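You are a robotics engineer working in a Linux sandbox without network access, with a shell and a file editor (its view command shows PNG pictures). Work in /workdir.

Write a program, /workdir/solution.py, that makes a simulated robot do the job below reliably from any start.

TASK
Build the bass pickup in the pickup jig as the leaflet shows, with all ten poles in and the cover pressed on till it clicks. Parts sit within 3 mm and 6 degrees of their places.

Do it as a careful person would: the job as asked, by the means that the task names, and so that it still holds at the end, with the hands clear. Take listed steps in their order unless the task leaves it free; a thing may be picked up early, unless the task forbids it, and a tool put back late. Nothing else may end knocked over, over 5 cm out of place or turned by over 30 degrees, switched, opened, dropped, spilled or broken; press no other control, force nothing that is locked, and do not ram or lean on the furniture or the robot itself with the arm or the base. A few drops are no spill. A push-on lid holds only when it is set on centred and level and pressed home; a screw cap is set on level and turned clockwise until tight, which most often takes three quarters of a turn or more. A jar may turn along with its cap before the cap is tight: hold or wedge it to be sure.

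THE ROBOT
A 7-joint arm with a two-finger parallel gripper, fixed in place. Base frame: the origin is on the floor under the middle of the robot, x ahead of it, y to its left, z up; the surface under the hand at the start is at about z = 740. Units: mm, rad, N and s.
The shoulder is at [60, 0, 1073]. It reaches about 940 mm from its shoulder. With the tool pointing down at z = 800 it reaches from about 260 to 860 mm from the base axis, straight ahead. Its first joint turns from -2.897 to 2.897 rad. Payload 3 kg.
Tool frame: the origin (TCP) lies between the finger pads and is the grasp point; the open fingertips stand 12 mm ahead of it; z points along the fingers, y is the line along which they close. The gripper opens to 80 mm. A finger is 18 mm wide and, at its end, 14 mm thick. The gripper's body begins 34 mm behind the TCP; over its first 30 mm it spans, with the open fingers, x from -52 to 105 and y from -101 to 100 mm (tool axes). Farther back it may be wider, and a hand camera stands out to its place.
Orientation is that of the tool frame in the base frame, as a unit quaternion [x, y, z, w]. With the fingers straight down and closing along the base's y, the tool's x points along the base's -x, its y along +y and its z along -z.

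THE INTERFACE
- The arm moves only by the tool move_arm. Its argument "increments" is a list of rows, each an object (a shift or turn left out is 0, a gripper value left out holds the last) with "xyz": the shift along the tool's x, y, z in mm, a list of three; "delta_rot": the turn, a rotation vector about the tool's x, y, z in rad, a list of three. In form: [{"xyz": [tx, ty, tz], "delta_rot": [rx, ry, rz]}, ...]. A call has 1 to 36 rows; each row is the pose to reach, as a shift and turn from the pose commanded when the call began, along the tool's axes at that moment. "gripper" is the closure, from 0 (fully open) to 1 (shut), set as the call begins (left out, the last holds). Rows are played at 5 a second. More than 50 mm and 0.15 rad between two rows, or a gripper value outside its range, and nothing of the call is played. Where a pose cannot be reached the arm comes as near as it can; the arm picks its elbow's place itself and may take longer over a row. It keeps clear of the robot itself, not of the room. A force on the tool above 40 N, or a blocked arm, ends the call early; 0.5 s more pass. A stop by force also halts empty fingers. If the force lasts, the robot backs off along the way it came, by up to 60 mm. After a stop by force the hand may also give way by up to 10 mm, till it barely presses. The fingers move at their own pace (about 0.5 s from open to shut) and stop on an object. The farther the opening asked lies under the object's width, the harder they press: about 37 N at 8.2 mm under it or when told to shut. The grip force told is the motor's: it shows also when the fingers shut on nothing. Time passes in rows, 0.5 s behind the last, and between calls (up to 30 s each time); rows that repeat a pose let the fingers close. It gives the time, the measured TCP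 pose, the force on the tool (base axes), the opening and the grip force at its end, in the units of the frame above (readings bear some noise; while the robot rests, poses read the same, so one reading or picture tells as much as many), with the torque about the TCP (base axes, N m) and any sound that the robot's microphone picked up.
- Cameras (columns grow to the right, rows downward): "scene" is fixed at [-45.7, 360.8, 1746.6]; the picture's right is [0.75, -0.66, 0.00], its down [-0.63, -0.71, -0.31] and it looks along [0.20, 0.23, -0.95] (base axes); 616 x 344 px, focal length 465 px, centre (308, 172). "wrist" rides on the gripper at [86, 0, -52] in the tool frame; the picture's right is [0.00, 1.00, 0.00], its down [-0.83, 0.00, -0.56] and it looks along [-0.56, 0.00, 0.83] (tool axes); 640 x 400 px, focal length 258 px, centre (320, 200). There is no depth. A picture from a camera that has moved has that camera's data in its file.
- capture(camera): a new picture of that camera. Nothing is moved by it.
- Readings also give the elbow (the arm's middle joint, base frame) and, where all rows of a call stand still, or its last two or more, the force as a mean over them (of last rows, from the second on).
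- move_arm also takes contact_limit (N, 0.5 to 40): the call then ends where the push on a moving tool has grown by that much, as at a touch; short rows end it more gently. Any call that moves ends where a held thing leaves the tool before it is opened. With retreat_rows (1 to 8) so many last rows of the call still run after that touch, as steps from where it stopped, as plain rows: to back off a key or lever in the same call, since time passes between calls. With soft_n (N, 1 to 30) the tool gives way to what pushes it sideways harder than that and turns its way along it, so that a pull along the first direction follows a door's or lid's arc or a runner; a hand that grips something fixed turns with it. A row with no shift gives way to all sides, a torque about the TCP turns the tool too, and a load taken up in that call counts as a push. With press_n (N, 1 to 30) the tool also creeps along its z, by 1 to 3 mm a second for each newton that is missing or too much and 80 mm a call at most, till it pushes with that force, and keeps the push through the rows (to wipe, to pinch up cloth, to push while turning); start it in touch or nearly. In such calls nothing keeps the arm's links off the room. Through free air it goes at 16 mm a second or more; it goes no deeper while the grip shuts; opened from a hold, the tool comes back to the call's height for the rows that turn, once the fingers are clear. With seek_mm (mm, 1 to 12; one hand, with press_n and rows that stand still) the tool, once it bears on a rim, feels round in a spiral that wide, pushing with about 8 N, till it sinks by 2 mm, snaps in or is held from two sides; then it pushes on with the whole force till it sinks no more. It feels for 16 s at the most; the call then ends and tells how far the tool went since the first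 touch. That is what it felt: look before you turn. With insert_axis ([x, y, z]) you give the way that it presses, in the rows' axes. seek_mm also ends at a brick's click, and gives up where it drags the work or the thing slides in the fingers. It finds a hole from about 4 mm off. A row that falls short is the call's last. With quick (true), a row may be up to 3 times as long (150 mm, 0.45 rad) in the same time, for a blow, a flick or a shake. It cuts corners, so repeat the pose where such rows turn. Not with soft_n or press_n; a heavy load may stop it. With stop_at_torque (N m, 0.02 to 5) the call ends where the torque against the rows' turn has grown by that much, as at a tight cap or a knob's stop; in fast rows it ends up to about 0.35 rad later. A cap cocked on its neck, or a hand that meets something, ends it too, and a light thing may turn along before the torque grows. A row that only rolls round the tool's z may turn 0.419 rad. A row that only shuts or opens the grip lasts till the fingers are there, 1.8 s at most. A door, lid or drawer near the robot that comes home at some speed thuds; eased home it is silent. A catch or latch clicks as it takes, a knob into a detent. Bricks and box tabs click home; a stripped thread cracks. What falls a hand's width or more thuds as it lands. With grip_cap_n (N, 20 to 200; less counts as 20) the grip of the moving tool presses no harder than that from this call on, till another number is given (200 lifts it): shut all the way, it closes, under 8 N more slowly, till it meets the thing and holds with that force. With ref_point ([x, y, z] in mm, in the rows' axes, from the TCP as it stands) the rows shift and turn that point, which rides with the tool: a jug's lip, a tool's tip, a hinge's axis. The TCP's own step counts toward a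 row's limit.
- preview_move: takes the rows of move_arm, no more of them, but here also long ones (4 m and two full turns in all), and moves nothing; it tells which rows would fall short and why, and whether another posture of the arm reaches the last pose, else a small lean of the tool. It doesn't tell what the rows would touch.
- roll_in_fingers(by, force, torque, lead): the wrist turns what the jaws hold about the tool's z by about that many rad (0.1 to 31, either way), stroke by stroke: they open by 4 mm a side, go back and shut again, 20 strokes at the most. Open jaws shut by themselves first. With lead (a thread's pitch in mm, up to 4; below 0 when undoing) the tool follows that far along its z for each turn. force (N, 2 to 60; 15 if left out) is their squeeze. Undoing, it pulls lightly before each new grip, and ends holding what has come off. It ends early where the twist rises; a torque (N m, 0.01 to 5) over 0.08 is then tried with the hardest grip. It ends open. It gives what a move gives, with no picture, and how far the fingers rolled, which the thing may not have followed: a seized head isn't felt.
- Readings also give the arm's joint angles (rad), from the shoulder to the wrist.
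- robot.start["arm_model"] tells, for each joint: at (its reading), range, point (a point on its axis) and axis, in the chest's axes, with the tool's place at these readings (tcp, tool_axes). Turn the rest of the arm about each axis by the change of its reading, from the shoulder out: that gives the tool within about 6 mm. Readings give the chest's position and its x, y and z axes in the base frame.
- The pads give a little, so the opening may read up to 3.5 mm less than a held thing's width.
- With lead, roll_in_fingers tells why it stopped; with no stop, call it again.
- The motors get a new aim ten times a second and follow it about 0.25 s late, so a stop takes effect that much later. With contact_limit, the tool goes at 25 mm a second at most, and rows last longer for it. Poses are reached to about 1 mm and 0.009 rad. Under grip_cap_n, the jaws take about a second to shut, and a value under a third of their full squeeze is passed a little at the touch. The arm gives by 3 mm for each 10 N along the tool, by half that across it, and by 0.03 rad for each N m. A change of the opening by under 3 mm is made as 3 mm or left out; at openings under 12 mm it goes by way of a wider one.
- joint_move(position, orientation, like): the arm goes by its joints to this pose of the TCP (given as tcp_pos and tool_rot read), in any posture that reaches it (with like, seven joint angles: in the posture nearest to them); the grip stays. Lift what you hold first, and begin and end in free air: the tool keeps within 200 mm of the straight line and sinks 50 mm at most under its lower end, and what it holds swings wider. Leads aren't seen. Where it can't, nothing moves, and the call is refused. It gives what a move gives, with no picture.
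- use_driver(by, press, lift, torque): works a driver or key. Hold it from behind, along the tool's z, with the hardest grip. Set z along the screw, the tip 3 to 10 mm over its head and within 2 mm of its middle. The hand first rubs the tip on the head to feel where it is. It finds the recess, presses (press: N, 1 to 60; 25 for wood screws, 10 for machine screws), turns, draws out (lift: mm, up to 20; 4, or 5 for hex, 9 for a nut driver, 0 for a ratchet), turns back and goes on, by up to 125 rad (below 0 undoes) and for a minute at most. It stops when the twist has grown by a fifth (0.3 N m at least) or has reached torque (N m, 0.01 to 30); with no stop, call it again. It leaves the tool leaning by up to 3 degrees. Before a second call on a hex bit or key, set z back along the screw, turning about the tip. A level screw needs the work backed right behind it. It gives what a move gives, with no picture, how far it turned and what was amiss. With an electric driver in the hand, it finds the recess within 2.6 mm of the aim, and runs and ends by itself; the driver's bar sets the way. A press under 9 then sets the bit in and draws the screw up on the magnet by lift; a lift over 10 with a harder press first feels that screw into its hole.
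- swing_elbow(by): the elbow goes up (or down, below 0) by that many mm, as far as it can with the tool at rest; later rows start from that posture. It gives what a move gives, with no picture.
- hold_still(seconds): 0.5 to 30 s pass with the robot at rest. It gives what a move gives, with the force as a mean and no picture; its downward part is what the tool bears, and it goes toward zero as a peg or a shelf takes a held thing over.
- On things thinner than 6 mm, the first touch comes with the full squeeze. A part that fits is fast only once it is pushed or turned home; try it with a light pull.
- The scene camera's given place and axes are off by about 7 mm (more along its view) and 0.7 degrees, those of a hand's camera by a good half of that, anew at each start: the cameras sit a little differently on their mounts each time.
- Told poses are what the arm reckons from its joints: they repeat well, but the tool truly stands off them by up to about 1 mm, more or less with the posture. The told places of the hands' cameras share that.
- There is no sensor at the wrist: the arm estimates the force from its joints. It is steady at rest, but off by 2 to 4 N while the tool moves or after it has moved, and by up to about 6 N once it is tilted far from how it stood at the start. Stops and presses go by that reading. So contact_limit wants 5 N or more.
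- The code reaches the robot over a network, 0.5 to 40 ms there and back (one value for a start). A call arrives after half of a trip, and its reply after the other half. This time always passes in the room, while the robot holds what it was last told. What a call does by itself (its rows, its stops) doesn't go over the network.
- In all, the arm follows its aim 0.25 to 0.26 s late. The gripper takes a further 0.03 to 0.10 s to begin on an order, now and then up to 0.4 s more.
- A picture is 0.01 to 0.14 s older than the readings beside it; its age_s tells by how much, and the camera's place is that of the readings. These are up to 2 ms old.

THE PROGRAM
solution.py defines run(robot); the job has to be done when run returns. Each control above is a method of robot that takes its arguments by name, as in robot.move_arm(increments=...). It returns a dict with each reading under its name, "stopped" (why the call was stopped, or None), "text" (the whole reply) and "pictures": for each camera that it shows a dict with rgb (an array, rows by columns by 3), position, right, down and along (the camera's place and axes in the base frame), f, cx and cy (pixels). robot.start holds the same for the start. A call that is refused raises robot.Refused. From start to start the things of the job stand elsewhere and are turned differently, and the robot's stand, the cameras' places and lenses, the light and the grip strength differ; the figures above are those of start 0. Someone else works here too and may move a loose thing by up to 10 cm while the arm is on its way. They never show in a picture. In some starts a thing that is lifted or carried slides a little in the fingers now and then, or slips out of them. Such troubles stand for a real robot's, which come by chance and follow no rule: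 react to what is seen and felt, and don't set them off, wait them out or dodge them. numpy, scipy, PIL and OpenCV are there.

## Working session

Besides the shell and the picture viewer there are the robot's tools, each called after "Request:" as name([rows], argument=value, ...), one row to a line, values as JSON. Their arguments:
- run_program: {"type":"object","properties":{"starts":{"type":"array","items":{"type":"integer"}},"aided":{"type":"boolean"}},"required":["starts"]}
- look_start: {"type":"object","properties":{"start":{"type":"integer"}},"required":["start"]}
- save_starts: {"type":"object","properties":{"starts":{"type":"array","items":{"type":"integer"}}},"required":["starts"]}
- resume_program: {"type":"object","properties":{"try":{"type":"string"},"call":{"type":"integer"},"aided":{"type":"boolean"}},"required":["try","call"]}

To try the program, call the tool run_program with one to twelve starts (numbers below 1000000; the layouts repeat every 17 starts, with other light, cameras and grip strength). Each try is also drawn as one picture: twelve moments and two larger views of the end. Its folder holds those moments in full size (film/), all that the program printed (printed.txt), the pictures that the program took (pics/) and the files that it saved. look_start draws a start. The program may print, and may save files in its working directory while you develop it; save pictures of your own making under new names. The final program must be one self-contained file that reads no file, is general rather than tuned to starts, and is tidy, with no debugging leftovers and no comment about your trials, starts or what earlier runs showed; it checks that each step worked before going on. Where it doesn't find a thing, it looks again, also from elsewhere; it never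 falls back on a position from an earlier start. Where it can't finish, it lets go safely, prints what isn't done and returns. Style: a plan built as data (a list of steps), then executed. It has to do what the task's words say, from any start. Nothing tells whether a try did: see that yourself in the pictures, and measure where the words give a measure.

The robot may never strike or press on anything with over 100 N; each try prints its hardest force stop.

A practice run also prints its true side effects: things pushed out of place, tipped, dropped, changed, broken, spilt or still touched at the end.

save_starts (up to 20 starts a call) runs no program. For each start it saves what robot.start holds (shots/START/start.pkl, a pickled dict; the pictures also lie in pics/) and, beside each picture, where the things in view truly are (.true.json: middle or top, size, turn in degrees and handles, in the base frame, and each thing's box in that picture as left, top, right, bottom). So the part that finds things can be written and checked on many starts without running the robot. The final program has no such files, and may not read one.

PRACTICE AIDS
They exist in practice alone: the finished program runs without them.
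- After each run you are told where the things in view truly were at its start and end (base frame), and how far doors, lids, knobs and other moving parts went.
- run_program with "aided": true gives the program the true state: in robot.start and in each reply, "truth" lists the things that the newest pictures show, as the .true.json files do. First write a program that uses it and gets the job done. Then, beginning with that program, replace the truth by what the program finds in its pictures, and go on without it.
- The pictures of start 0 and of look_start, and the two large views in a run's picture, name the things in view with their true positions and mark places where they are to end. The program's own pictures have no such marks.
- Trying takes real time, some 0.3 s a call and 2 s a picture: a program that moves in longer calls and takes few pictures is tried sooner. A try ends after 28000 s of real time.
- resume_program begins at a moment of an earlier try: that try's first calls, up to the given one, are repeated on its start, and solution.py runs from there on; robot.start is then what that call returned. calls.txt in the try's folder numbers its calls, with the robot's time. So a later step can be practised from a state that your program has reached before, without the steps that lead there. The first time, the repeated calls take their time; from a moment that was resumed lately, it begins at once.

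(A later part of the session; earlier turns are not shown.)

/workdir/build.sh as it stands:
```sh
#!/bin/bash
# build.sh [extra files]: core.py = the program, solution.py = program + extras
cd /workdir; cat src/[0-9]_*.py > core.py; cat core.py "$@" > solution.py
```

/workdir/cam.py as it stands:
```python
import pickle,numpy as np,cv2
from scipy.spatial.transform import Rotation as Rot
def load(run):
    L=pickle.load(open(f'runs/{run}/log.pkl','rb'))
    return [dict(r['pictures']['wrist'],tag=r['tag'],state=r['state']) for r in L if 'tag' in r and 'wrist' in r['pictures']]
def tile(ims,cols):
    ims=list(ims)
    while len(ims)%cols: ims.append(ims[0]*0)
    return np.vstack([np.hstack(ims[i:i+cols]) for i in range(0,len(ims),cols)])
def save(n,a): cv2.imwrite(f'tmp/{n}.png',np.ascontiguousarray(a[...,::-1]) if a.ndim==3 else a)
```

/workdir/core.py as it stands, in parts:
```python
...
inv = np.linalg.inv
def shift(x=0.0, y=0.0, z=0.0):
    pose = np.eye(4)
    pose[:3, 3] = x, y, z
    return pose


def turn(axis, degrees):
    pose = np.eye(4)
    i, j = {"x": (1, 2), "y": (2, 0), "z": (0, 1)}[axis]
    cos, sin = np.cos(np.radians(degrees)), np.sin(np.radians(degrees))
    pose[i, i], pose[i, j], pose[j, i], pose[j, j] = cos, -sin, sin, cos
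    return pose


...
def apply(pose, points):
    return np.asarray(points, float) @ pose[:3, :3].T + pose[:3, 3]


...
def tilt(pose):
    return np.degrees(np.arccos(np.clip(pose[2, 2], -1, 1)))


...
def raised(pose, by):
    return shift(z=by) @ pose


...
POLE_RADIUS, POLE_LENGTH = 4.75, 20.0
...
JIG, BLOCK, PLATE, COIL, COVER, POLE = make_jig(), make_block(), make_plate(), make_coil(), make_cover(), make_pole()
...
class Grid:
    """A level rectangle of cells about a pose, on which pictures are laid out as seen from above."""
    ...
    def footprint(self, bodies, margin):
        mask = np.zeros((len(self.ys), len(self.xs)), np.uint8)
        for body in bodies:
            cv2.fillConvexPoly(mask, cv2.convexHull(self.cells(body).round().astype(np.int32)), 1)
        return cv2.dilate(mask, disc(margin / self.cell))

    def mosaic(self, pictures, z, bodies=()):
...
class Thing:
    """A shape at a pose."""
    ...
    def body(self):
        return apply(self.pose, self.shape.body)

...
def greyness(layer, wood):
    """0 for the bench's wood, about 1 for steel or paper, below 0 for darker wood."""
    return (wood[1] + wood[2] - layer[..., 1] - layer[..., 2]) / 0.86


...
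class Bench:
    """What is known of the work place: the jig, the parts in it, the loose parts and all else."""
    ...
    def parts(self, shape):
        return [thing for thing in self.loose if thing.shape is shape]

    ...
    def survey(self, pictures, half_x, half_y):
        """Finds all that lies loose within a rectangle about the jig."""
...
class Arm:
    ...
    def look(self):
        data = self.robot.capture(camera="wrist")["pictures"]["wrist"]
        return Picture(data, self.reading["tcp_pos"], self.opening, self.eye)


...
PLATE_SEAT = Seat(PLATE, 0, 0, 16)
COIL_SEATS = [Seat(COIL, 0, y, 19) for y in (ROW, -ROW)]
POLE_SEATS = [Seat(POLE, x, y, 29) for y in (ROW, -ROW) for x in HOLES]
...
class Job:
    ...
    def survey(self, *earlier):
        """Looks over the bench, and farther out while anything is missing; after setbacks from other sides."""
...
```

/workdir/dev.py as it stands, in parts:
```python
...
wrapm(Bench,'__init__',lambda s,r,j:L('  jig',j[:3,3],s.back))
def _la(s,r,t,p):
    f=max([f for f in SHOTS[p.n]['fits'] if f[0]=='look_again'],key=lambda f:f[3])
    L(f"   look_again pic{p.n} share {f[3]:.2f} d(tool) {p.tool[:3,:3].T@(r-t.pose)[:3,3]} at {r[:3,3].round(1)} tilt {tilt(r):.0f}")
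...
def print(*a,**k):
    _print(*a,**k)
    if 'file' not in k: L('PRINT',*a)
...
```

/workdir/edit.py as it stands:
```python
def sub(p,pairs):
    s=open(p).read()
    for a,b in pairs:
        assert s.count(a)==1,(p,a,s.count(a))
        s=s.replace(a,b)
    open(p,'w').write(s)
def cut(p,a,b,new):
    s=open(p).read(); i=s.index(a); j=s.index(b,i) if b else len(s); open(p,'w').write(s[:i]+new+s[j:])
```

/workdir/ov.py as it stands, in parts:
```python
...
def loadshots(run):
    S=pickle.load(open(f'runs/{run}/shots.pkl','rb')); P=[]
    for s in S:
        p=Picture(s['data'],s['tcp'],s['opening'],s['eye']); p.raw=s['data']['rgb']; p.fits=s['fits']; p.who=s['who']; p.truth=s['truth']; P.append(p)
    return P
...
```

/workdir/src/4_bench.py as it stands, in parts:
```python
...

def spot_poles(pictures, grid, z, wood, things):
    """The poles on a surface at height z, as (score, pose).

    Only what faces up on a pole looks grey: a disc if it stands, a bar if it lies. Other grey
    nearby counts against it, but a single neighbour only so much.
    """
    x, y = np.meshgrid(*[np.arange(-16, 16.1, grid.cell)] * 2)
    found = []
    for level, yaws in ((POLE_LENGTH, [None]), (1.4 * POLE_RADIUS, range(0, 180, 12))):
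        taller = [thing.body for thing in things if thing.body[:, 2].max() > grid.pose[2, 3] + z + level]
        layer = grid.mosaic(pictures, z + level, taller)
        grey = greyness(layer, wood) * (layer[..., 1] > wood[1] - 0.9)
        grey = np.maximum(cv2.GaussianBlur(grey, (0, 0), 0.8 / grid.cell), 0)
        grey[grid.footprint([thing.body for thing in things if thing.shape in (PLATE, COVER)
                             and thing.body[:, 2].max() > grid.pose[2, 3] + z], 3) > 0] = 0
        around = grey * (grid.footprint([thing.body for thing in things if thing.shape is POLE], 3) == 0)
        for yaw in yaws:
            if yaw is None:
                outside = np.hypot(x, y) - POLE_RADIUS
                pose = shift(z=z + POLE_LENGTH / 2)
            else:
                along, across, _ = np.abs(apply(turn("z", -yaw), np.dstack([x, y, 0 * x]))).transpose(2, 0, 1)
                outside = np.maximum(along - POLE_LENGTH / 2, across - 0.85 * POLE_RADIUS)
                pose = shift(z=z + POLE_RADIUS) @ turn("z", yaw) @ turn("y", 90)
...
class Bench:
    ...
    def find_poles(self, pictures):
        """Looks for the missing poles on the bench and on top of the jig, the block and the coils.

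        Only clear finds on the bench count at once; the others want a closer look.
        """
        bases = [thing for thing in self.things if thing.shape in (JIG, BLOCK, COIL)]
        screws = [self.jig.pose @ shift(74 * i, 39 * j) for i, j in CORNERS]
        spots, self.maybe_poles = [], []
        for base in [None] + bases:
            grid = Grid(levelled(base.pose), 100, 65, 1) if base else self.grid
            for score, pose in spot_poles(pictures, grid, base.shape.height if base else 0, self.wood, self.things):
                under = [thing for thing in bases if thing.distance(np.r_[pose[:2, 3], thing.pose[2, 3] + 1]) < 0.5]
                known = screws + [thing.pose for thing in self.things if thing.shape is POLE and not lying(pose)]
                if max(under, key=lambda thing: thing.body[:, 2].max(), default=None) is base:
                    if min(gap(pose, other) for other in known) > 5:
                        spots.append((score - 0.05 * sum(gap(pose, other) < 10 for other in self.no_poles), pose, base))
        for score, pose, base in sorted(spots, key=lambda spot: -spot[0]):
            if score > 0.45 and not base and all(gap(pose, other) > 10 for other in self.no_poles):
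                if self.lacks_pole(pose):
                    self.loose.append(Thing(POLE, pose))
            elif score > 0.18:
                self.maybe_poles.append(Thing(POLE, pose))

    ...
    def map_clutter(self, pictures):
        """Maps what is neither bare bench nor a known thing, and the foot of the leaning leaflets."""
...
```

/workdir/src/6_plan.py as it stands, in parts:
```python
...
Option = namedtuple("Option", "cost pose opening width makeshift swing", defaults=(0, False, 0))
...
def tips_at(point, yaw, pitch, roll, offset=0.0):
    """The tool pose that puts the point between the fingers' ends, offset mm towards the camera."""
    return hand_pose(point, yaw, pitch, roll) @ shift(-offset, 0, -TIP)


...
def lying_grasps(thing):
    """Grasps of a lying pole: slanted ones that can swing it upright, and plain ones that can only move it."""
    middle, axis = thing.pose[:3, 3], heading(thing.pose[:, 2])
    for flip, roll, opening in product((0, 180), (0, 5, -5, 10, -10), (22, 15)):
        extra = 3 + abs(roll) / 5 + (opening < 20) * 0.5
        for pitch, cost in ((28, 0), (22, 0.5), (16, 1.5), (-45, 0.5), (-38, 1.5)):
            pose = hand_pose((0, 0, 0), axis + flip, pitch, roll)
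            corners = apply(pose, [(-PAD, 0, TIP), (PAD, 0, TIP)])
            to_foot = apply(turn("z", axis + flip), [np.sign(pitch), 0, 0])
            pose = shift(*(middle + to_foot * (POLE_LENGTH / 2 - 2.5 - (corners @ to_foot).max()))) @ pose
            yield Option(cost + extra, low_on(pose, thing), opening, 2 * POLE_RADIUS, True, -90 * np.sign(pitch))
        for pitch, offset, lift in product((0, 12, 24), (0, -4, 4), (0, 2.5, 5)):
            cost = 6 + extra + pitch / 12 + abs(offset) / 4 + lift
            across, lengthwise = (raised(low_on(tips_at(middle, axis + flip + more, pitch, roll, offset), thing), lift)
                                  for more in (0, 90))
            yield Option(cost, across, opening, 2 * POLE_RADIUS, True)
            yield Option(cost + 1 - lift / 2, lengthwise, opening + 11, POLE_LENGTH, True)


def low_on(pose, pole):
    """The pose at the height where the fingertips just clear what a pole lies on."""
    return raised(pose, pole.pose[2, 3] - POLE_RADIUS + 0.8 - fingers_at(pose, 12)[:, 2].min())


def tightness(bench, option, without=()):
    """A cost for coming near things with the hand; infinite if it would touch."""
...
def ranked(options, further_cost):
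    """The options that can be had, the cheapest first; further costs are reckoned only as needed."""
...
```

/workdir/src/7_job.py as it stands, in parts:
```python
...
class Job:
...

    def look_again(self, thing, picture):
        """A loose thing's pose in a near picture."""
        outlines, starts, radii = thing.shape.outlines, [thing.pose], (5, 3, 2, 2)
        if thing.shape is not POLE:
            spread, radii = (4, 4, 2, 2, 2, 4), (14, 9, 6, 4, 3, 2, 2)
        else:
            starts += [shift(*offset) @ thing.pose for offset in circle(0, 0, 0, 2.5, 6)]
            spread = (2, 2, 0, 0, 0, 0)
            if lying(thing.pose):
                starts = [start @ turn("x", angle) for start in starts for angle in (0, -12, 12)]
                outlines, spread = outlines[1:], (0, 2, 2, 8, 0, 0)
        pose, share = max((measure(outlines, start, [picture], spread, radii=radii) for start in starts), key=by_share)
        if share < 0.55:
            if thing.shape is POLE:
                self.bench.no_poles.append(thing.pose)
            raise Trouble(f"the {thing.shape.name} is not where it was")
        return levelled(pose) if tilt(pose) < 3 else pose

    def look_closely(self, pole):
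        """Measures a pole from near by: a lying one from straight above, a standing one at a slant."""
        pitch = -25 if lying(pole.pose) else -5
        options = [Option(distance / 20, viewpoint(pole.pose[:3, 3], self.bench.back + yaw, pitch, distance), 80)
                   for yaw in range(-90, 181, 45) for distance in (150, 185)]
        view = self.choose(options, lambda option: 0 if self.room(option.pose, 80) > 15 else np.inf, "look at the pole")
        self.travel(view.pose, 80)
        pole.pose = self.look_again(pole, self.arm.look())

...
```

View /workdir/tmp/a.png

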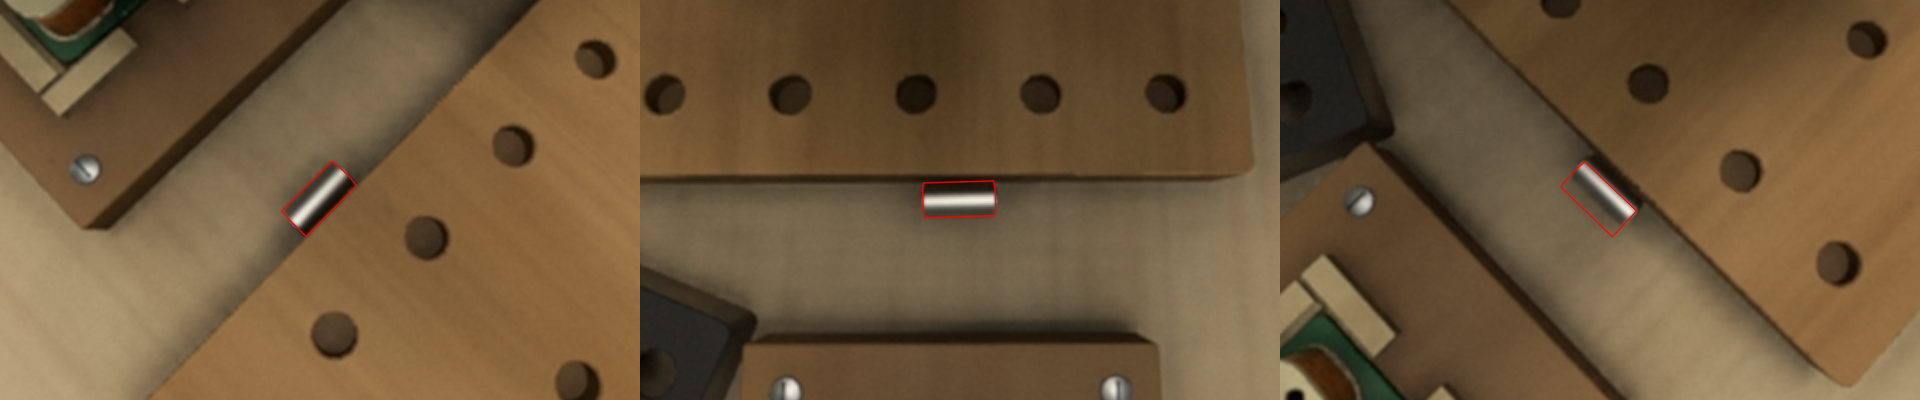

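```bash
cd /workdir && cat > t11.py <<'E'
"""offline: the surveys after setbacks"""
import sys,glob,re,pickle,numpy as np
from multiprocessing import Pool
from core import *
from ov import loadshots
def groups(d):
    P=loadshots(d[5:]); log=open(d+'/log.txt').read()
    m=re.findall(r'jig \[([^\]]*)\] (\S+)',log)[-1]; jig=shift(*map(float,m[0].split()))@turn('z',float(m[1])-90)
    out=[]; n=7
    while n<len(P):
        k=n
        while k<len(P) and P[k].who=='view': k+=1
        if k-n>=10 and n>7: out.append((k-10,k))
        n=k+1
    return P,jig,out
def bench_for(P,jig,a,b):
    bench=Bench(jig); tr={}
    for p in P[a:b]:
        for x in p.truth or []:
            if 'centre' in x: tr[(x['name'],*np.round(np.array(x['centre'])/3))]=x
    T=[(x['name'],np.array(x['centre'],float)) for x in tr.values()]
    def has(name,seat,z):
        w=apply(jig,[seat.x,seat.y,z]); return any(name in n and 'block' not in n and 'rest' not in n and np.linalg.norm(c-w)<3.5 for n,c in T)
    for seat,name,z in [(PLATE_SEAT,'baseplate',20)]+[(s,'coil',26) for s in COIL_SEATS]+[(s,'pole',29) for s in POLE_SEATS]:
        if has(name,seat,z): bench.built[seat]=Thing(seat.shape,jig@shift(seat.x,seat.y,seat.z))
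    loose=[]
    for n,c in T:
        if n=='pole piece' and all(np.linalg.norm(c-t.pose[:3,3])>3.5 for t in bench.built.values() if t.shape is POLE) and all(np.linalg.norm(c-o)>5 for o in loose): loose.append(c)
    return bench,loose
def job(d):
    P,jig,G=groups(d); res=[]
    for a,b in G:
        bench,loose=bench_for(P,jig,a,b)
        bench.survey(P[a:b],440,320)
        sure=[t.pose[:3,3] for t in bench.parts(POLE)]; maybe=[t.pose[:3,3] for t in bench.maybe_poles]
        s=f"{d[5:]} {a}: loose {len(loose)} sure {len(sure)} maybe {len(maybe)}"
        for c in loose:
            if any(np.linalg.norm(c-q)<5 for q in sure): continue
            r=[i for i,q in enumerate(maybe) if np.linalg.norm(c-q)<7]
            s+=f" | {apply(inv(jig),c).round()} "+(f"maybe#{r[0]} err {np.linalg.norm(c-maybe[r[0]]):.1f}" if r else 'MISSED')
        s+=''.join(f' | FALSE {apply(inv(jig),q).round()}' for q in sure if all(np.linalg.norm(c-q)>=5 for c in loose))
        res.append(s)
    return res
if __name__=='__main__':
    cv2.setNumThreads(1)
    ds=sorted(sum([glob.glob(f'runs/{a}*') for a in sys.argv[1:]],[]))
    with Pool(4) as p:
        for r in p.map(job,ds): print('\n'.join(r))
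E
nproc; time python t11.py 020
```

```text
2
020_start51 32: loose 10 sure 9 maybe 6 | [-70.  -4.  26.] maybe#0 err 0.3
020_start51 45: loose 10 sure 9 maybe 10 | [-74. -23.  21.] maybe#0 err 0.4
020_start51 74: loose 6 sure 4 maybe 6 | [-74. -23.  21.] maybe#0 err 1.0 | [56. -1. 23.] MISSED
020_start51 109: loose 1 sure 0 maybe 9 | [57. -1. 22.] MISSED
020_start51 122: loose 1 sure 0 maybe 13 | [57. -1. 22.] MISSED
020_start51 136: loose 1 sure 0 maybe 17 | [57. -1. 22.] MISSED
020_start51 167: loose 1 sure 0 maybe 18 | [57. -1. 22.] MISSED
020_start51 183: loose 1 sure 0 maybe 10 | [57. -1. 22.] MISSED
020_start51 200: loose 1 sure 0 maybe 15 | [57. -1. 22.] MISSED
020_start51 224: loose 1 sure 0 maybe 15 | [57. -1. 22.] MISSED
020_start52 17: loose 10 sure 10 maybe 7
020_start52 29: loose 10 sure 10 maybe 7
020_start52 60: loose 9 sure 9 maybe 6
020_start52 80: loose 7 sure 6 maybe 8 | [45. -2. 44.] maybe#0 err 0.9
020_start52 124: loose 0 sure 0 maybe 13
020_start53 68: loose 1 sure 1 maybe 10
020_start53 86: loose 0 sure 0 maybe 11
020_start54 40: loose 8 sure 8 maybe 7
020_start54 52: loose 8 sure 6 maybe 8 | [ 61. -76.   5.] maybe#1 err 0.8 | [ 60. -97.   5.] maybe#0 err 0.6
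020_start54 102: loose 0 sure 0 maybe 10
020_start54 114: loose 0 sure 0 maybe 14
020_start54 125: loose 0 sure 0 maybe 9
020_start55 17: loose 10 sure 10 maybe 8
020_start55 39: loose 10 sure 10 maybe 7
020_start55 67: loose 8 sure 8 maybe 8
020_start55 119: loose 3 sure 2 maybe 15 | [119.  -1.   6.] maybe#0 err 1.8
020_start55 141: loose 1 sure 0 maybe 14 | [119.  -1.   6.] maybe#0 err 1.8
020_start55 153: loose 1 sure 0 maybe 22 | [119.  -1.   6.] maybe#0 err 1.8
020_start55 165: loose 1 sure 0 maybe 18 | [119.  -1.   6.] maybe#0 err 1.8
020_start55 177: loose 1 sure 0 maybe 15 | [119.  -1.   6.] maybe#2 err 1.8
020_start56 22: loose 10 sure 10 maybe 11
020_start56 49: loose 9 sure 9 maybe 12
020_start56 61: loose 9 sure 8 maybe 5 | [ -1. -38.  21.] maybe#0 err 0.6
020_start56 74: loose 9 sure 9 maybe 10
020_start56 109: loose 3 sure 2 maybe 15 | [-54. -43.  26.] maybe#0 err 1.2
020_start56 138: loose 0 sure 0 maybe 20
real	1m59.834s
user	3m40.858s
sys	0m12.738s
```

```bash
cd /workdir && cat > t12.py <<'E'
from t11 import *
from cam import tile,save
P,jig,G=groups('runs/020_start51'); ims=[]
for a,b in [G[2],G[3],G[5]]:
    bench,loose=bench_for(P,jig,a,b); bench.survey(P[a:b],440,320)
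    grid=Grid(jig,100,65,1); z=16; level=1.4*POLE_RADIUS
    taller = [t.body for t in bench.things if t.body[:, 2].max() > grid.pose[2, 3] + z + level]
    layer=grid.mosaic(P[a:b],z+level,taller)
    grey=greyness(layer,bench.wood)*(layer[...,1]>bench.wood[1]-.9)
    ims.append(cv2.cvtColor(cv2.resize(np.clip(grey*200,0,255).astype(np.uint8),None,fx=3,fy=3,interpolation=0),cv2.COLOR_GRAY2RGB)[::-1])
save('a',tile(ims,3))
E
python t12.py
```

```text
(no output)
```

View /workdir/tmp/a.png

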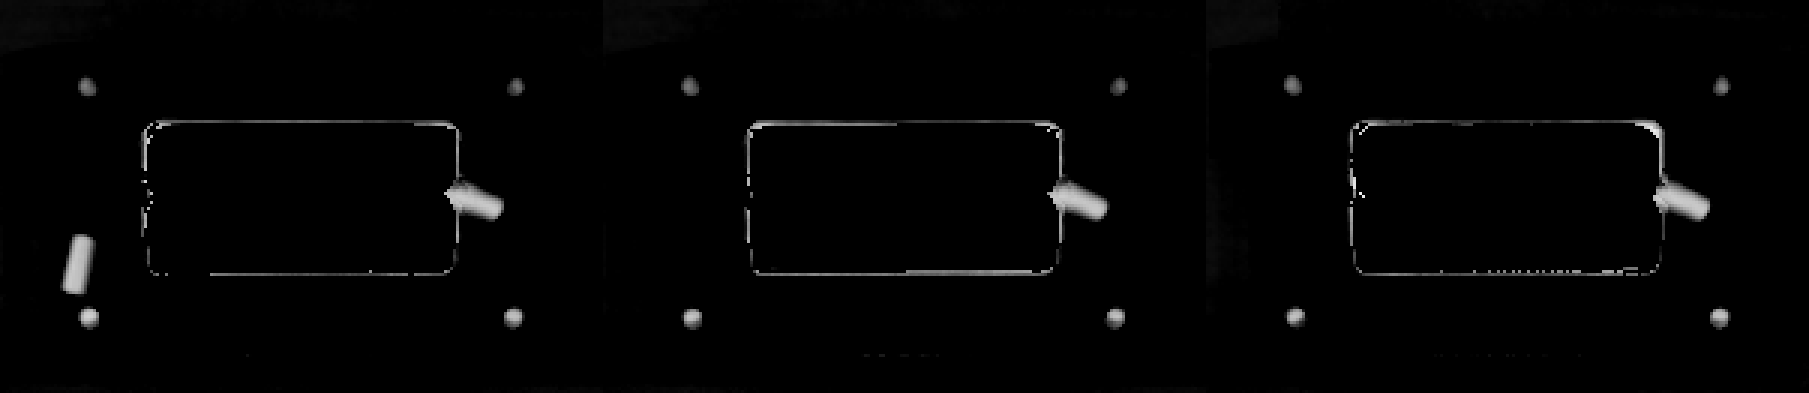

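```bash
cd /workdir && python - <<'E'
from edit import *
sub('src/4_bench.py',[
('def spot_poles(pictures, grid, z, wood, things):','def spot_poles(pictures, grid, z, wood, things, glossy):'),
('''    nearby counts against it, but a single neighbour only so much.
''','''    nearby counts against it, but a single neighbour only so much. Glossy things are left out.
'''),
('''        grey[grid.footprint([thing.body for thing in things if thing.shape in (PLATE, COVER)
                             and thing.body[:, 2].max() > grid.pose[2, 3] + z], 3) > 0] = 0
''','''        grey[grid.footprint([thing.body for thing in glossy], 3) > 0] = 0
'''),
('''        spots, self.maybe_poles = [], []
''','''        glossy = self.parts(PLATE) + self.parts(COVER)
        spots, self.maybe_poles = [], []
'''),
('''            for score, pose in spot_poles(pictures, grid, base.shape.height if base else 0, self.wood, self.things):
''','''            z = base.shape.height if base else 0
            for score, pose in spot_poles(pictures, grid, z, self.wood, self.things, glossy):
'''),
])
sub('src/6_plan.py',[
('''        for pitch, offset, lift in product((0, 12, 24), (0, -4, 4), (0, 2.5, 5)):
            cost = 6 + extra + pitch / 12 + abs(offset) / 4 + lift
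            across, lengthwise = (raised(low_on(tips_at(middle, axis + flip + more, pitch, roll, offset), thing), lift)
                                  for more in (0, 90))
            yield Option(cost, across, opening, 2 * POLE_RADIUS, True)
            yield Option(cost + 1 - lift / 2, lengthwise, opening + 11, POLE_LENGTH, True)
''','''        for pitch, off_centre, lift in product((0, 12, 24), (0, -0.3, 0.3, -0.65, 0.65, -1, 1), (0, 2.5, 5)):
            cost = 6 + extra + pitch / 12 + 3 * abs(off_centre) + lift
            across = low_on(tips_at(middle, axis + flip, pitch, roll, 14 * off_centre), thing)
            lengthwise = low_on(tips_at(middle, axis + flip + 90, pitch, roll, 7 * off_centre), thing)
            yield Option(cost, raised(across, lift), opening, 2 * POLE_RADIUS, True)
            yield Option(cost + 1 - lift / 2, raised(lengthwise, lift), opening + 11, POLE_LENGTH, True)
''')])
sub('src/7_job.py',[
('''    def look_again(self, thing, picture):
        """A loose thing's pose in a near picture."""''','''    def look_again(self, thing, picture, least_share=0.55):
        """A loose thing's pose in a near picture."""'''),
('''        if share < 0.55:
            if thing.shape is POLE:''','''        if share < least_share:
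            if thing.shape is POLE:'''),
('pole.pose = self.look_again(pole, self.arm.look())','pole.pose = self.look_again(pole, self.arm.look(), 0.67)'),
])
sub('dev.py',[('def _la(s,r,t,p):','def _la(s,r,t,p,*a):')])
E
./build.sh dev.py faults.py; time python t11.py 020_start51 020_start55 020_start56
cat > t13.py <<'E'
from t11 import *
import time
for run,gi,pose in (('020_start51',3,None),('020_start55',5,None)):
    P,jig,G=groups('runs/'+run); a,b=G[gi]
    bench,loose=bench_for(P,jig,a,b); bench.survey(P[a:b],440,320)
    t=min(bench.maybe_poles,key=lambda t:np.linalg.norm(t.pose[:3,3]-loose[0]))
    if run.endswith('55'): t.pose[:2,3]=270.6,602.5
    bench.loose.append(t); bench.map_clutter(P[a:b]); t0=time.time()
    for o in islice(ranked(lying_grasps(t),lambda o:tightness(bench,o,[t])),4): print(run,round(o.cost,1),o.width,o.swing,o.opening,(inv(o.pose)@t.pose)[:3,3].round(1),tilt(o.pose).round())
    print(time.time()-t0)
E
python t13.py
```

```text
020_start51 32: loose 10 sure 9 maybe 6 | [-70.  -4.  26.] maybe#0 err 0.3
020_start51 45: loose 10 sure 9 maybe 10 | [-74. -23.  21.] maybe#0 err 0.4
020_start51 74: loose 6 sure 4 maybe 7 | [-74. -23.  21.] maybe#0 err 1.0 | [56. -1. 23.] maybe#1 err 3.0
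020_start51 109: loose 1 sure 0 maybe 10 | [57. -1. 22.] maybe#0 err 1.7
020_start51 122: loose 1 sure 0 maybe 14 | [57. -1. 22.] maybe#0 err 1.5
020_start51 136: loose 1 sure 0 maybe 18 | [57. -1. 22.] maybe#0 err 1.7
020_start51 167: loose 1 sure 0 maybe 19 | [57. -1. 22.] maybe#0 err 1.7
020_start51 183: loose 1 sure 0 maybe 11 | [57. -1. 22.] maybe#0 err 1.7
020_start51 200: loose 1 sure 0 maybe 16 | [57. -1. 22.] maybe#0 err 1.7
020_start51 224: loose 1 sure 0 maybe 16 | [57. -1. 22.] maybe#0 err 1.5
020_start55 17: loose 10 sure 10 maybe 8
020_start55 39: loose 10 sure 10 maybe 7
020_start55 67: loose 8 sure 8 maybe 8
020_start55 119: loose 3 sure 2 maybe 15 | [119.  -1.   6.] maybe#0 err 1.8
020_start55 141: loose 1 sure 0 maybe 14 | [119.  -1.   6.] maybe#0 err 1.8
020_start55 153: loose 1 sure 0 maybe 22 | [119.  -1.   6.] maybe#0 err 1.8
020_start55 165: loose 1 sure 0 maybe 18 | [119.  -1.   6.] maybe#0 err 1.8
020_start55 177: loose 1 sure 0 maybe 15 | [119.  -1.   6.] maybe#2 err 1.8
020_start56 22: loose 10 sure 10 maybe 13
020_start56 49: loose 9 sure 9 maybe 12
020_start56 61: loose 9 sure 8 maybe 5 | [ -1. -38.  21.] maybe#3 err 0.6
020_start56 74: loose 9 sure 9 maybe 10
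020_start56 109: loose 3 sure 2 maybe 15 | [-54. -43.  26.] maybe#0 err 1.2
020_start56 138: loose 0 sure 0 maybe 20
020_start51 16.4 9.5 0 22 [-8.3 -0.3 16.2] 167.0
020_start51 16.5 9.5 0 15 [-13.5  -0.2  14.7] 167.0
020_start51 16.5 9.5 0 22 [-13.5  -0.2  14.7] 167.0
020_start51 16.9 9.5 0 22 [-9.1 -0.4 14.3] 170.0
1.145467758178711
020_start55 18.6 20.0 0 33 [-6.4  0.5 14.9] 164.0
020_start55 18.7 20.0 0 26 [-6.8  0.1 13.3] 167.0
020_start55 18.9 20.0 0 26 [-6.4  0.5 14.9] 164.0
020_start55 19.1 20.0 0 33 [-6.8  0.1 13.3] 167.0
0.9932339191436768
real	1m32.284s
user	2m42.258s
sys	0m9.714s
```

```bash
cd /workdir && python - <<'E'
from edit import *
sub('src/4_bench.py',[
('for thing in things if thing.shape is POLE], 3) == 0)','for thing in things if thing.shape in (POLE, PLATE)], 3) == 0)')])
E
./build.sh dev.py faults.py; python t11.py 020_start56 020_start52
```

```text
020_start52 17: loose 10 sure 10 maybe 7
020_start52 29: loose 10 sure 10 maybe 7
020_start52 60: loose 9 sure 9 maybe 21
020_start52 80: loose 7 sure 6 maybe 24 | [45. -2. 44.] maybe#0 err 1.4
020_start52 124: loose 0 sure 0 maybe 26
020_start56 22: loose 10 sure 10 maybe 14
020_start56 49: loose 9 sure 9 maybe 29
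020_start56 61: loose 9 sure 8 maybe 20 | [ -1. -38.  21.] maybe#1 err 0.6
020_start56 74: loose 9 sure 9 maybe 23
020_start56 109: loose 3 sure 2 maybe 28 | [-54. -43.  26.] maybe#0 err 1.2
020_start56 138: loose 0 sure 0 maybe 30
```

Request:
run_program(starts=[51,55,57,58,59,60,61,62], aided=true)

```text
start 51: the program ran to its end; ended at 859 s after 504 calls; force stops 0; side effects: none; picture: runs/021_start51/film.png
truly, at the start (base frame, mm): green baseplate middle [43.0, 745.0, 758.0], turned 11.0 degrees; wound bass coil middle [-94.0, 620.0, 747.0], turned -169.0 degrees; wound bass coil middle [44.0, 496.0, 747.0], turned 131.0 degrees; pole piece middle [197.0, 590.0, 750.0], turned -144.0 degrees; pole piece middle [175.0, 777.0, 750.0], turned 4.0 degrees; pole piece middle [204.0, 795.0, 750.0], turned -154.0 degrees; pole piece middle [2.0, 589.0, 750.0], turned -165.0 degrees; pole piece middle [180.0, 542.0, 750.0], turned 141.0 degrees; pole piece middle [370.0, 518.0, 750.0], turned -46.0 degrees; pole piece middle [221.0, 490.0, 750.0], turned -42.0 degrees; pole piece middle [285.0, 531.0, 750.0], turned -153.0 degrees; pole piece middle [228.0, 616.0, 750.0], turned -14.0 degrees; black bass cover middle [361.0, 767.0, 749.0], turned 176.0 degrees; drilled pole block middle [280.0, 630.0, 749.0], turned 0.0 degrees; baseplate rest middle [43.0, 745.0, 747.0], turned 11.0 degrees
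truly, at the end (base frame, mm): green baseplate middle [101.0, 605.0, 760.0], turned 0.0 degrees; wound bass coil middle [101.0, 593.0, 766.0], turned 180.0 degrees; wound bass coil middle [100.0, 616.0, 766.0], turned -180.0 degrees; pole piece middle [119.0, 593.0, 769.0], turned 131.0 degrees; pole piece middle [118.0, 616.0, 769.0], turned 83.0 degrees; pole piece middle [84.0, 593.0, 769.0], turned -102.0 degrees; pole piece middle [65.0, 615.0, 769.0], turned -145.0 degrees; pole piece middle [83.0, 616.0, 769.0], turned -139.0 degrees; pole piece middle [66.0, 593.0, 769.0], turned 5.0 degrees; pole piece middle [100.0, 615.0, 769.0], turned -43.0 degrees; pole piece middle [136.0, 593.0, 769.0], turned -112.0 degrees; pole piece middle [101.0, 593.0, 769.0], turned -14.0 degrees; pole piece middle [135.0, 616.0, 769.0], turned 176.0 degrees; black bass cover middle [101.0, 605.0, 768.0], turned 180.0 degrees; baseplate rest middle [43.0, 745.0, 747.0], turned 11.0 degrees; drilled pole block middle [280.0, 630.0, 749.0], turned 0.0 degrees
lay the baseplate in the jig: the part slipped out of the fingers
put in pole 1: the part slipped out of the fingers
put in pole 5: the part slipped out of the fingers
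set the cover on: the part slipped out of the fingers
set the cover on: the part slipped out of the fingers
set the cover on: the part slipped out of the fingers
The pickup is built and its cover has clicked.

start 55: the program ran to its end; ended at 1042 s after 658 calls; force stops 0; side effects: none; picture: runs/021_start55/film.png
truly, at the start (base frame, mm): green baseplate middle [68.0, 720.0, 758.0], turned 1.0 degrees; wound bass coil middle [6.0, 525.0, 747.0], turned 174.0 degrees; wound bass coil middle [-59.0, 601.0, 747.0], turned 25.0 degrees; pole piece middle [422.0, 705.0, 750.0], turned -150.0 degrees; pole piece middle [163.0, 473.0, 750.0], turned 21.0 degrees; pole piece middle [228.0, 543.0, 750.0], turned 139.0 degrees; pole piece middle [388.0, 627.0, 745.0], turned 108.0 degrees; pole piece middle [210.0, 475.0, 750.0], turned -47.0 degrees; pole piece middle [436.0, 569.0, 750.0], turned -177.0 degrees; pole piece middle [394.0, 541.0, 750.0], turned 56.0 degrees; pole piece middle [109.0, 467.0, 750.0], turned 43.0 degrees; black bass cover middle [201.0, 699.0, 749.0], turned -22.0 degrees
truly, at the end (base frame, mm): green baseplate middle [151.0, 605.0, 760.0], turned 0.0 degrees; wound bass coil middle [151.0, 616.0, 766.0], turned -180.0 degrees; wound bass coil middle [151.0, 594.0, 766.0], turned 0.0 degrees; pole piece middle [168.0, 617.0, 769.0], turned -99.0 degrees; pole piece middle [168.0, 594.0, 769.0], turned -95.0 degrees; pole piece middle [133.0, 616.0, 769.0], turned -70.0 degrees; pole piece middle [116.0, 616.0, 769.0], turned 134.0 degrees; pole piece middle [185.0, 594.0, 769.0], turned 10.0 degrees; pole piece middle [151.0, 594.0, 769.0], turned -93.0 degrees; pole piece middle [133.0, 594.0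, 769.0], turned -176.0 degrees; pole piece middle [116.0, 594.0, 769.0], turned 68.0 degrees; pole piece middle [151.0, 616.0, 769.0], turned -46.0 degrees; pole piece middle [186.0, 617.0, 769.0], turned 27.0 degrees; black bass cover middle [151.0, 605.0, 768.0], turned 0.0 degrees; baseplate rest middle [68.0, 720.0, 747.0], turned 1.0 degrees; drilled pole block middle [321.0, 614.0, 749.0], turned 0.0 degrees
lay the baseplate in the jig: the part slipped out of the fingers
set coil 2 on its pins: the part slipped out of the fingers
put in pole 3: the part slipped out of the fingers
put in pole 8: the part slipped out of the fingers
put in pole 9: the pole is not where it was
The pickup is built and its cover has clicked.

start 57: the program ran to its end; ended at 966 s after 436 calls; force stops 0; side effects: none; picture: runs/021_start57/film.png
truly, at the start (base frame, mm): green baseplate middle [487.0, 575.0, 758.0], turned -60.0 degrees; wound bass coil middle [377.0, 348.0, 747.0], turned 135.0 degrees; wound bass coil middle [411.0, 473.0, 747.0], turned 52.0 degrees; pole piece middle [596.0, 312.0, 750.0], turned 2.0 degrees; pole piece middle [824.0, 322.0, 750.0], turned 50.0 degrees; pole piece middle [815.0, 368.0, 750.0], turned 180.0 degrees; pole piece middle [604.0, 576.0, 750.0], turned 16.0 degrees; pole piece middle [603.0, 138.0, 750.0], turned -92.0 degrees; pole piece middle [594.0, 199.0, 750.0], turned -45.0 degrees; pole piece middle [464.0, 383.0, 750.0], turned -133.0 degrees; pole piece middle [672.0, 361.0, 750.0], turned 0.0 degrees; pole piece middle [643.0, 371.0, 750.0], turned -106.0 degrees; pole piece middle [743.0, 412.0, 750.0], turned 53.0 degrees; black bass cover middle [649.0, 487.0, 749.0], turned -54.0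 degrees; baseplate rest middle [487.0, 575.0, 747.0], turned -60.0 degrees
truly, at the end (base frame, mm): green baseplate middle [535.0, 392.0, 760.0], turned -45.0 degrees; wound bass coil middle [520.0, 390.0, 772.0], turned 130.0 degrees; wound bass coil middle [543.0, 401.0, 766.0], turned 135.0 degrees; pole piece middle [596.0, 312.0, 750.0], turned 2.0 degrees; pole piece middle [824.0, 322.0, 750.0], turned 50.0 degrees; pole piece middle [815.0, 368.0, 750.0], turned 180.0 degrees; pole piece middle [604.0, 576.0, 750.0], turned 16.0 degrees; pole piece middle [464.0, 383.0, 750.0], turned -133.0 degrees; pole piece middle [672.0, 361.0, 750.0], turned 0.0 degrees; pole piece middle [643.0, 371.0, 750.0], turned -106.0 degrees; pole piece middle [743.0, 412.0, 750.0], turned 53.0 degrees; black bass cover middle [649.0, 487.0, 749.0], turned -54.0 degrees; baseplate rest middle [485.0, 578.0, 747.0], turned -61.0 degrees; bass pickup leaflet middle [791.0, 591.0, 873.0], turned -44.0 degrees; drilled pole block middle [729.0, 292.0, 749.0], turned -41.0 degrees
lay the baseplate in the jig: the part slipped out of the fingers
lay the baseplate in the jig: the fingers closed to 23.5 mm instead of 50
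set coil 2 on its pins: the part slipped out of the fingers
set coil 2 on its pins: no loose coil is to be seen
set coil 2 on its pins: no loose coil is to be seen
set coil 2 on its pins: no loose coil is to be seen
set coil 2 on its pins: no loose coil is to be seen
set coil 2 on its pins: no loose coil is to be seen
set coil 2 on its pins: no loose coil is to be seen
set coil 2 on its pins: no loose coil is to be seen
Not done: set coil 2 on its pins; put in pole 1; put in pole 2; put in pole 3; put in pole 4; put in pole 5; put in pole 6; put in pole 7; put in pole 8; put in pole 9; put in pole 10; check the poles; set the cover on; press the cover till it clicks; check the cover and clear the hand

start 58: the program ran to its end; ended at 991 s after 588 calls; force stops 0; side effects: none; picture: runs/021_start58/film.png
truly, at the start (base frame, mm): green baseplate middle [500.0, 574.0, 758.0], turned -64.0 degrees; wound bass coil middle [440.0, 323.0, 747.0], turned 114.0 degrees; wound bass coil middle [267.0, 416.0, 747.0], turned -144.0 degrees; pole piece middle [371.0, 391.0, 750.0], turned 21.0 degrees; pole piece middle [493.0, 343.0, 750.0], turned 91.0 degrees; pole piece middle [579.0, 293.0, 750.0], turned 114.0 degrees; pole piece middle [464.0, 477.0, 750.0], turned 26.0 degrees; pole piece middle [800.0, 273.0, 750.0], turned -138.0 degrees; pole piece middle [773.0, 349.0, 750.0], turned 0.0 degrees; pole piece middle [556.0, 257.0, 750.0], turned -116.0 degrees; pole piece middle [526.0, 488.0, 750.0], turned 95.0 degrees; pole piece middle [726.0, 388.0, 745.0], turned 123.0 degrees; pole piece middle [647.0, 169.0, 750.0], turned 170.0 degrees; black bass cover middle [648.0, 467.0, 749.0], turned -42.0 degrees; baseplate rest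 middle [500.0, 574.0, 747.0], turned -64.0 degrees
truly, at the end (base frame, mm): green baseplate middle [534.0, 393.0, 760.0], turned 135.0 degrees; wound bass coil middle [542.0, 401.0, 766.0], turned 135.0 degrees; wound bass coil middle [526.0, 386.0, 766.0], turned 135.0 degrees; pole piece middle [567.0, 376.0, 769.0], turned 17.0 degrees; pole piece middle [517.0, 426.0, 769.0], turned 87.0 degrees; pole piece middle [542.0, 401.0, 769.0], turned 121.0 degrees; pole piece middle [555.0, 389.0, 769.0], turned 21.0 degrees; pole piece middle [526.0, 386.0, 769.0], turned -122.0 degrees; pole piece middle [501.0, 410.0, 769.0], turned 32.0 degrees; pole piece middle [538.0, 374.0, 769.0], turned -179.0 degrees; pole piece middle [530.0, 414.0, 769.0], turned 21.0 degrees; pole piece middle [551.0, 361.0, 769.0], turned 15.0 degrees; pole piece middle [513.0, 398.0, 769.0], turned 175.0 degrees; black bass cover middle [534.0, 393.0, 768.0], turned -45.0 degrees; drilled pole block middle [679.0, 283.0, 749.0], turned -45.0 degrees; baseplate rest middle [500.0, 574.0, 747.0], turned -64.0 degrees
lay the baseplate in the jig: the part slipped out of the fingers
lay the baseplate in the jig: the part slipped out of the fingers
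put in pole 5: the part slipped out of the fingers
put in pole 6: the part slipped out of the fingers
put in pole 7: the part slipped out of the fingers
The pickup is built and its cover has clicked.

start 59: the program ran to its end; ended at 1017 s after 465 calls; force stops 0; side effects: none; picture: runs/021_start59/film.png
truly, at the start (base frame, mm): green baseplate middle [767.0, -77.0, 758.0], turned -105.0 degrees; wound bass coil middle [467.0, -162.0, 747.0], turned -26.0 degrees; wound bass coil middle [447.0, -72.0, 747.0], turned -161.0 degrees; pole piece middle [774.0, -177.0, 750.0], turned -73.0 degrees; pole piece middle [719.0, -170.0, 750.0], turned 1.0 degrees; pole piece middle [515.0, 49.0, 750.0], turned -162.0 degrees; pole piece middle [785.0, 32.0, 750.0], turned 166.0 degrees; pole piece middle [793.0, -211.0, 750.0], turned 131.0 degrees; pole piece middle [667.0, -41.0, 750.0], turned 81.0 degrees; pole piece middle [752.0, -259.0, 750.0], turned -72.0 degrees; black bass cover middle [703.0, 124.0, 749.0], turned -84.0 degrees
truly, at the end (base frame, mm): green baseplate middle [605.0, -100.0, 760.0], turned -90.0 degrees; wound bass coil middle [532.0, -132.0, 760.0], turned -44.0 degrees; wound bass coil middle [617.0, -100.0, 766.0], turned -90.0 degrees; pole piece middle [774.0, -177.0, 750.0], turned -73.0 degrees; pole piece middle [719.0, -170.0, 750.0], turned 1.0 degrees; pole piece middle [515.0, 49.0, 750.0], turned -162.0 degrees; pole piece middle [785.0, 32.0, 750.0], turned 166.0 degrees; pole piece middle [793.0, -211.0, 750.0], turned 131.0 degrees; pole piece middle [667.0, -41.0, 750.0], turned 81.0 degrees; pole piece middle [752.0, -259.0, 750.0], turned -72.0 degrees; black bass cover middle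 [703.0, 124.0, 749.0], turned -84.0 degrees; baseplate rest middle [767.0, -77.0, 747.0], turned -105.0 degrees; bass pickup leaflet middle [927.0, -46.0, 873.0], turned -90.0 degrees; drilled pole block middle [630.0, -280.0, 749.0], turned -90.0 degrees
lay the baseplate in the jig: the part slipped out of the fingers
lay the baseplate in the jig: the part slipped out of the fingers
set coil 1 on its pins: the part slipped out of the fingers
set coil 2 on its pins: no loose coil is to be seen
set coil 2 on its pins: no loose coil is to be seen
set coil 2 on its pins: no loose coil is to be seen
set coil 2 on its pins: no loose coil is to be seen
set coil 2 on its pins: no loose coil is to be seen
set coil 2 on its pins: no loose coil is to be seen
set coil 2 on its pins: no loose coil is to be seen
set coil 2 on its pins: no loose coil is to be seen
Not done: set coil 2 on its pins; put in pole 1; put in pole 2; put in pole 3; put in pole 4; put in pole 5; put in pole 6; put in pole 7; put in pole 8; put in pole 9; put in pole 10; check the poles; set the cover on; press the cover till it clicks; check the cover and clear the hand

start 60: the program ran to its end; ended at 1229 s after 695 calls; force stops 1, the hardest at 40 N; side effects: none; picture: runs/021_start60/film.png
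truly, at the start (base frame, mm): green baseplate middle [151.0, 750.0, 758.0], turned -11.0 degrees; wound bass coil middle [-206.0, 624.0, 747.0], turned -58.0 degrees; pole piece middle [370.0, 722.0, 750.0], turned -54.0 degrees; pole piece middle [388.0, 614.0, 750.0], turned -89.0 degrees; pole piece middle [9.0, 611.0, 750.0], turned -53.0 degrees; pole piece middle [28.0, 661.0, 750.0], turned -127.0 degrees; pole piece middle [191.0, 502.0, 750.0], turned -146.0 degrees; pole piece middle [371.0, 524.0, 750.0], turned 147.0 degrees; pole piece middle [223.0, 600.0, 750.0], turned 163.0 degrees; pole piece middle [304.0, 745.0, 750.0], turned -19.0 degrees; pole piece middle [16.0, 534.0, 750.0], turned -82.0 degrees; pole piece middle [210.0, 549.0, 750.0], turned 45.0 degrees; black bass cover middle [93.0, 444.0, 749.0], turned 4.0 degrees; drilled pole block middle [280.0, 630.0, 749.0], turned 0.0 degrees; baseplate rest middle [151.0, 750.0, 747.0], turned -11.0 degrees
truly, at the end (base frame, mm): green baseplate middle [99.0, 605.0, 760.0], turned -180.0 degrees; wound bass coil middle [99.0, 616.0, 766.0], turned 0.0 degrees; wound bass coil middle [100.0, 593.0, 766.0], turned 0.0 degrees; pole piece middle [65.0, 593.0, 769.0], turned -53.0 degrees; pole piece middle [134.0, 594.0, 769.0], turned -91.0 degrees; pole piece middle [82.0, 594.0, 769.0], turned -48.0 degrees; pole piece middle [100.0, 593.0, 769.0], turned 172.0 degrees; pole piece middle [99.0, 617.0, 769.0], turned -157.0 degrees; pole piece middle [134.0, 617.0, 769.0], turned 161.0 degrees; pole piece middle [117.0, 594.0, 769.0], turned -36.0 degrees; pole piece middle [116.0, 617.0, 769.0], turned 21.0 degrees; pole piece middle [64.0, 616.0, 769.0], turned -81.0 degrees;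 pole piece middle [81.0, 616.0, 769.0], turned 163.0 degrees; black bass cover middle [99.0, 605.0, 768.0], turned 0.0 degrees; baseplate rest middle [151.0, 750.0, 747.0], turned -11.0 degrees; drilled pole block middle [280.0, 630.0, 749.0], turned 0.0 degrees
lay the baseplate in the jig: the part slipped out of the fingers
lay the baseplate in the jig: the baseplate is not where it was
set coil 2 on its pins: the part slipped out of the fingers
put in pole 2: the part slipped out of the fingers
put in pole 2: the part slipped out of the fingers
put in pole 6: the part slipped out of the fingers
put in pole 9: the part slipped out of the fingers
put in pole 9: the pole is not where it was
put in pole 10: the fingers closed to 0.0 mm instead of 20.0
put in pole 10: the fingers closed to 9.9 mm instead of 20.0
The pickup is built and its cover has clicked.

start 61: the program ran to its end; ended at 703 s after 421 calls; force stops 0; side effects: none; picture: runs/021_start61/film.png
truly, at the start (base frame, mm): green baseplate middle [85.0, 733.0, 758.0], turned -21.0 degrees; wound bass coil middle [69.0, 498.0, 747.0], turned 7.0 degrees; wound bass coil middle [-60.0, 636.0, 747.0], turned -29.0 degrees; pole piece middle [249.0, 516.0, 750.0], turned 158.0 degrees; pole piece middle [336.0, 785.0, 750.0], turned -11.0 degrees; pole piece middle [261.0, 467.0, 750.0], turned 58.0 degrees; pole piece middle [235.0, 471.0, 750.0], turned 30.0 degrees; pole piece middle [50.0, 578.0, 750.0], turned 125.0 degrees; pole piece middle [276.0, 560.0, 750.0], turned -59.0 degrees; pole piece middle [395.0, 521.0, 750.0], turned -90.0 degrees; pole piece middle [386.0, 687.0, 750.0], turned 74.0 degrees; pole piece middle [165.0, 667.0, 750.0], turned -47.0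 degrees; pole piece middle [298.0, 485.0, 750.0], turned 39.0 degrees; black bass cover middle [210.0, 725.0, 749.0], turned 0.0 degrees; drilled pole block middle [330.0, 630.0, 749.0], turned 0.0 degrees; baseplate rest middle [85.0, 733.0, 747.0], turned -21.0 degrees
truly, at the end (base frame, mm): green baseplate middle [150.0, 606.0, 760.0], turned 0.0 degrees; wound bass coil middle [151.0, 617.0, 766.0], turned 0.0 degrees; wound bass coil middle [151.0, 595.0, 766.0], turned 0.0 degrees; pole piece middle [151.0, 617.0, 769.0], turned 159.0 degrees; pole piece middle [151.0, 594.0, 769.0], turned 15.0 degrees; pole piece middle [168.0, 594.0, 769.0], turned 100.0 degrees; pole piece middle [168.0, 617.0, 769.0], turned 29.0 degrees; pole piece middle [186.0, 594.0, 769.0], turned -120.0 degrees; pole piece middle [133.0, 617.0, 769.0], turned -59.0 degrees; pole piece middle [133.0, 594.0, 769.0], turned -50.0 degrees; pole piece middle [116.0, 594.0, 769.0], turned -8.0 degrees; pole piece middle [116.0, 617.0, 769.0], turned -47.0 degrees; pole piece middle [186.0, 617.0, 769.0], turned 159.0 degrees; black bass cover middle [150.0, 606.0, 768.0], turned 0.0 degrees; baseplate rest middle [85.0, 733.0, 747.0], turned -21.0 degrees; drilled pole block middle [330.0, 630.0, 749.0], turned 0.0 degrees
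set coil 1 on its pins: the coil is not where it was
put in pole 2: the part slipped out of the fingers
put in pole 5: the part slipped out of the fingers
The pickup is built and its cover has clicked.

start 62: the program ran to its end; ended at 907 s after 550 calls; force stops 0; side effects: none; picture: runs/021_start62/film.png
truly, at the start (base frame, mm): green baseplate middle [737.0, 367.0, 758.0], turned -87.0 degrees; wound bass coil middle [727.0, 478.0, 747.0], turned 31.0 degrees; wound bass coil middle [518.0, 536.0, 747.0], turned -71.0 degrees; pole piece middle [646.0, 189.0, 750.0], turned 13.0 degrees; pole piece middle [532.0, 94.0, 750.0], turned 58.0 degrees; pole piece middle [764.0, 147.0, 750.0], turned 38.0 degrees; pole piece middle [556.0, 195.0, 750.0], turned -163.0 degrees; pole piece middle [499.0, 126.0, 750.0], turned -94.0 degrees; pole piece middle [711.0, 218.0, 750.0], turned 128.0 degrees; pole piece middle [681.0, 235.0, 745.0], turned 81.0 degrees; pole piece middle [676.0, 307.0, 750.0], turned 74.0 degrees; pole piece middle [748.0, 35.0, 745.0], turned 73.0 degrees; pole piece middle [512.0, 223.0, 750.0], turned 38.0 degrees; black bass cover middle [449.0, 347.0, 749.0], turned -45.0 degrees; control pot middle [560.0, -106.0, 757.0], turned -70.0 degrees; control pot middle [626.0, -42.0, 757.0], turned -125.0 degrees
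truly, at the end (base frame, mm): green baseplate middle [605.0, 300.0, 760.0], turned -90.0 degrees; wound bass coil middle [594.0, 300.0, 766.0], turned 90.0 degrees; wound bass coil middle [616.0, 300.0, 766.0], turned -90.0 degrees; pole piece middle [616.0, 300.0, 769.0], turned 62.0 degrees; pole piece middle [594.0, 266.0, 769.0], turned 145.0 degrees; pole piece middle [594.0, 318.0, 769.0], turned 78.0 degrees; pole piece middle [616.0, 318.0, 769.0], turned -143.0 degrees; pole piece middle [594.0, 335.0, 769.0], turned -35.0 degrees; pole piece middle [616.0, 265.0, 769.0], turned 118.0 degrees; pole piece middle [594.0, 301.0, 769.0], turned 50.0 degrees; pole piece middle [616.0, 335.0, 769.0], turned 74.0 degrees; pole piece middle [594.0, 283.0, 769.0], turned 160.0 degrees; pole piece middle [616.0, 283.0, 769.0], turned 27.0 degrees; black bass cover middle [605.0, 300.0, 768.0], turned 90.0 degrees; baseplate rest middle [737.0, 367.0, 747.0], turned -87.0 degrees; drilled pole block middle [646.0, 90.0, 749.0], turned -101.0 degrees
set coil 2 on its pins: the part slipped out of the fingers
put in pole 3: the part slipped out of the fingers
put in pole 3: the part slipped out of the fingers
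put in pole 8: the part slipped out of the fingers
put in pole 8: the part slipped out of the fingers
put in pole 8: the part slipped out of the fingers
The pickup is built and its cover has clicked.
```

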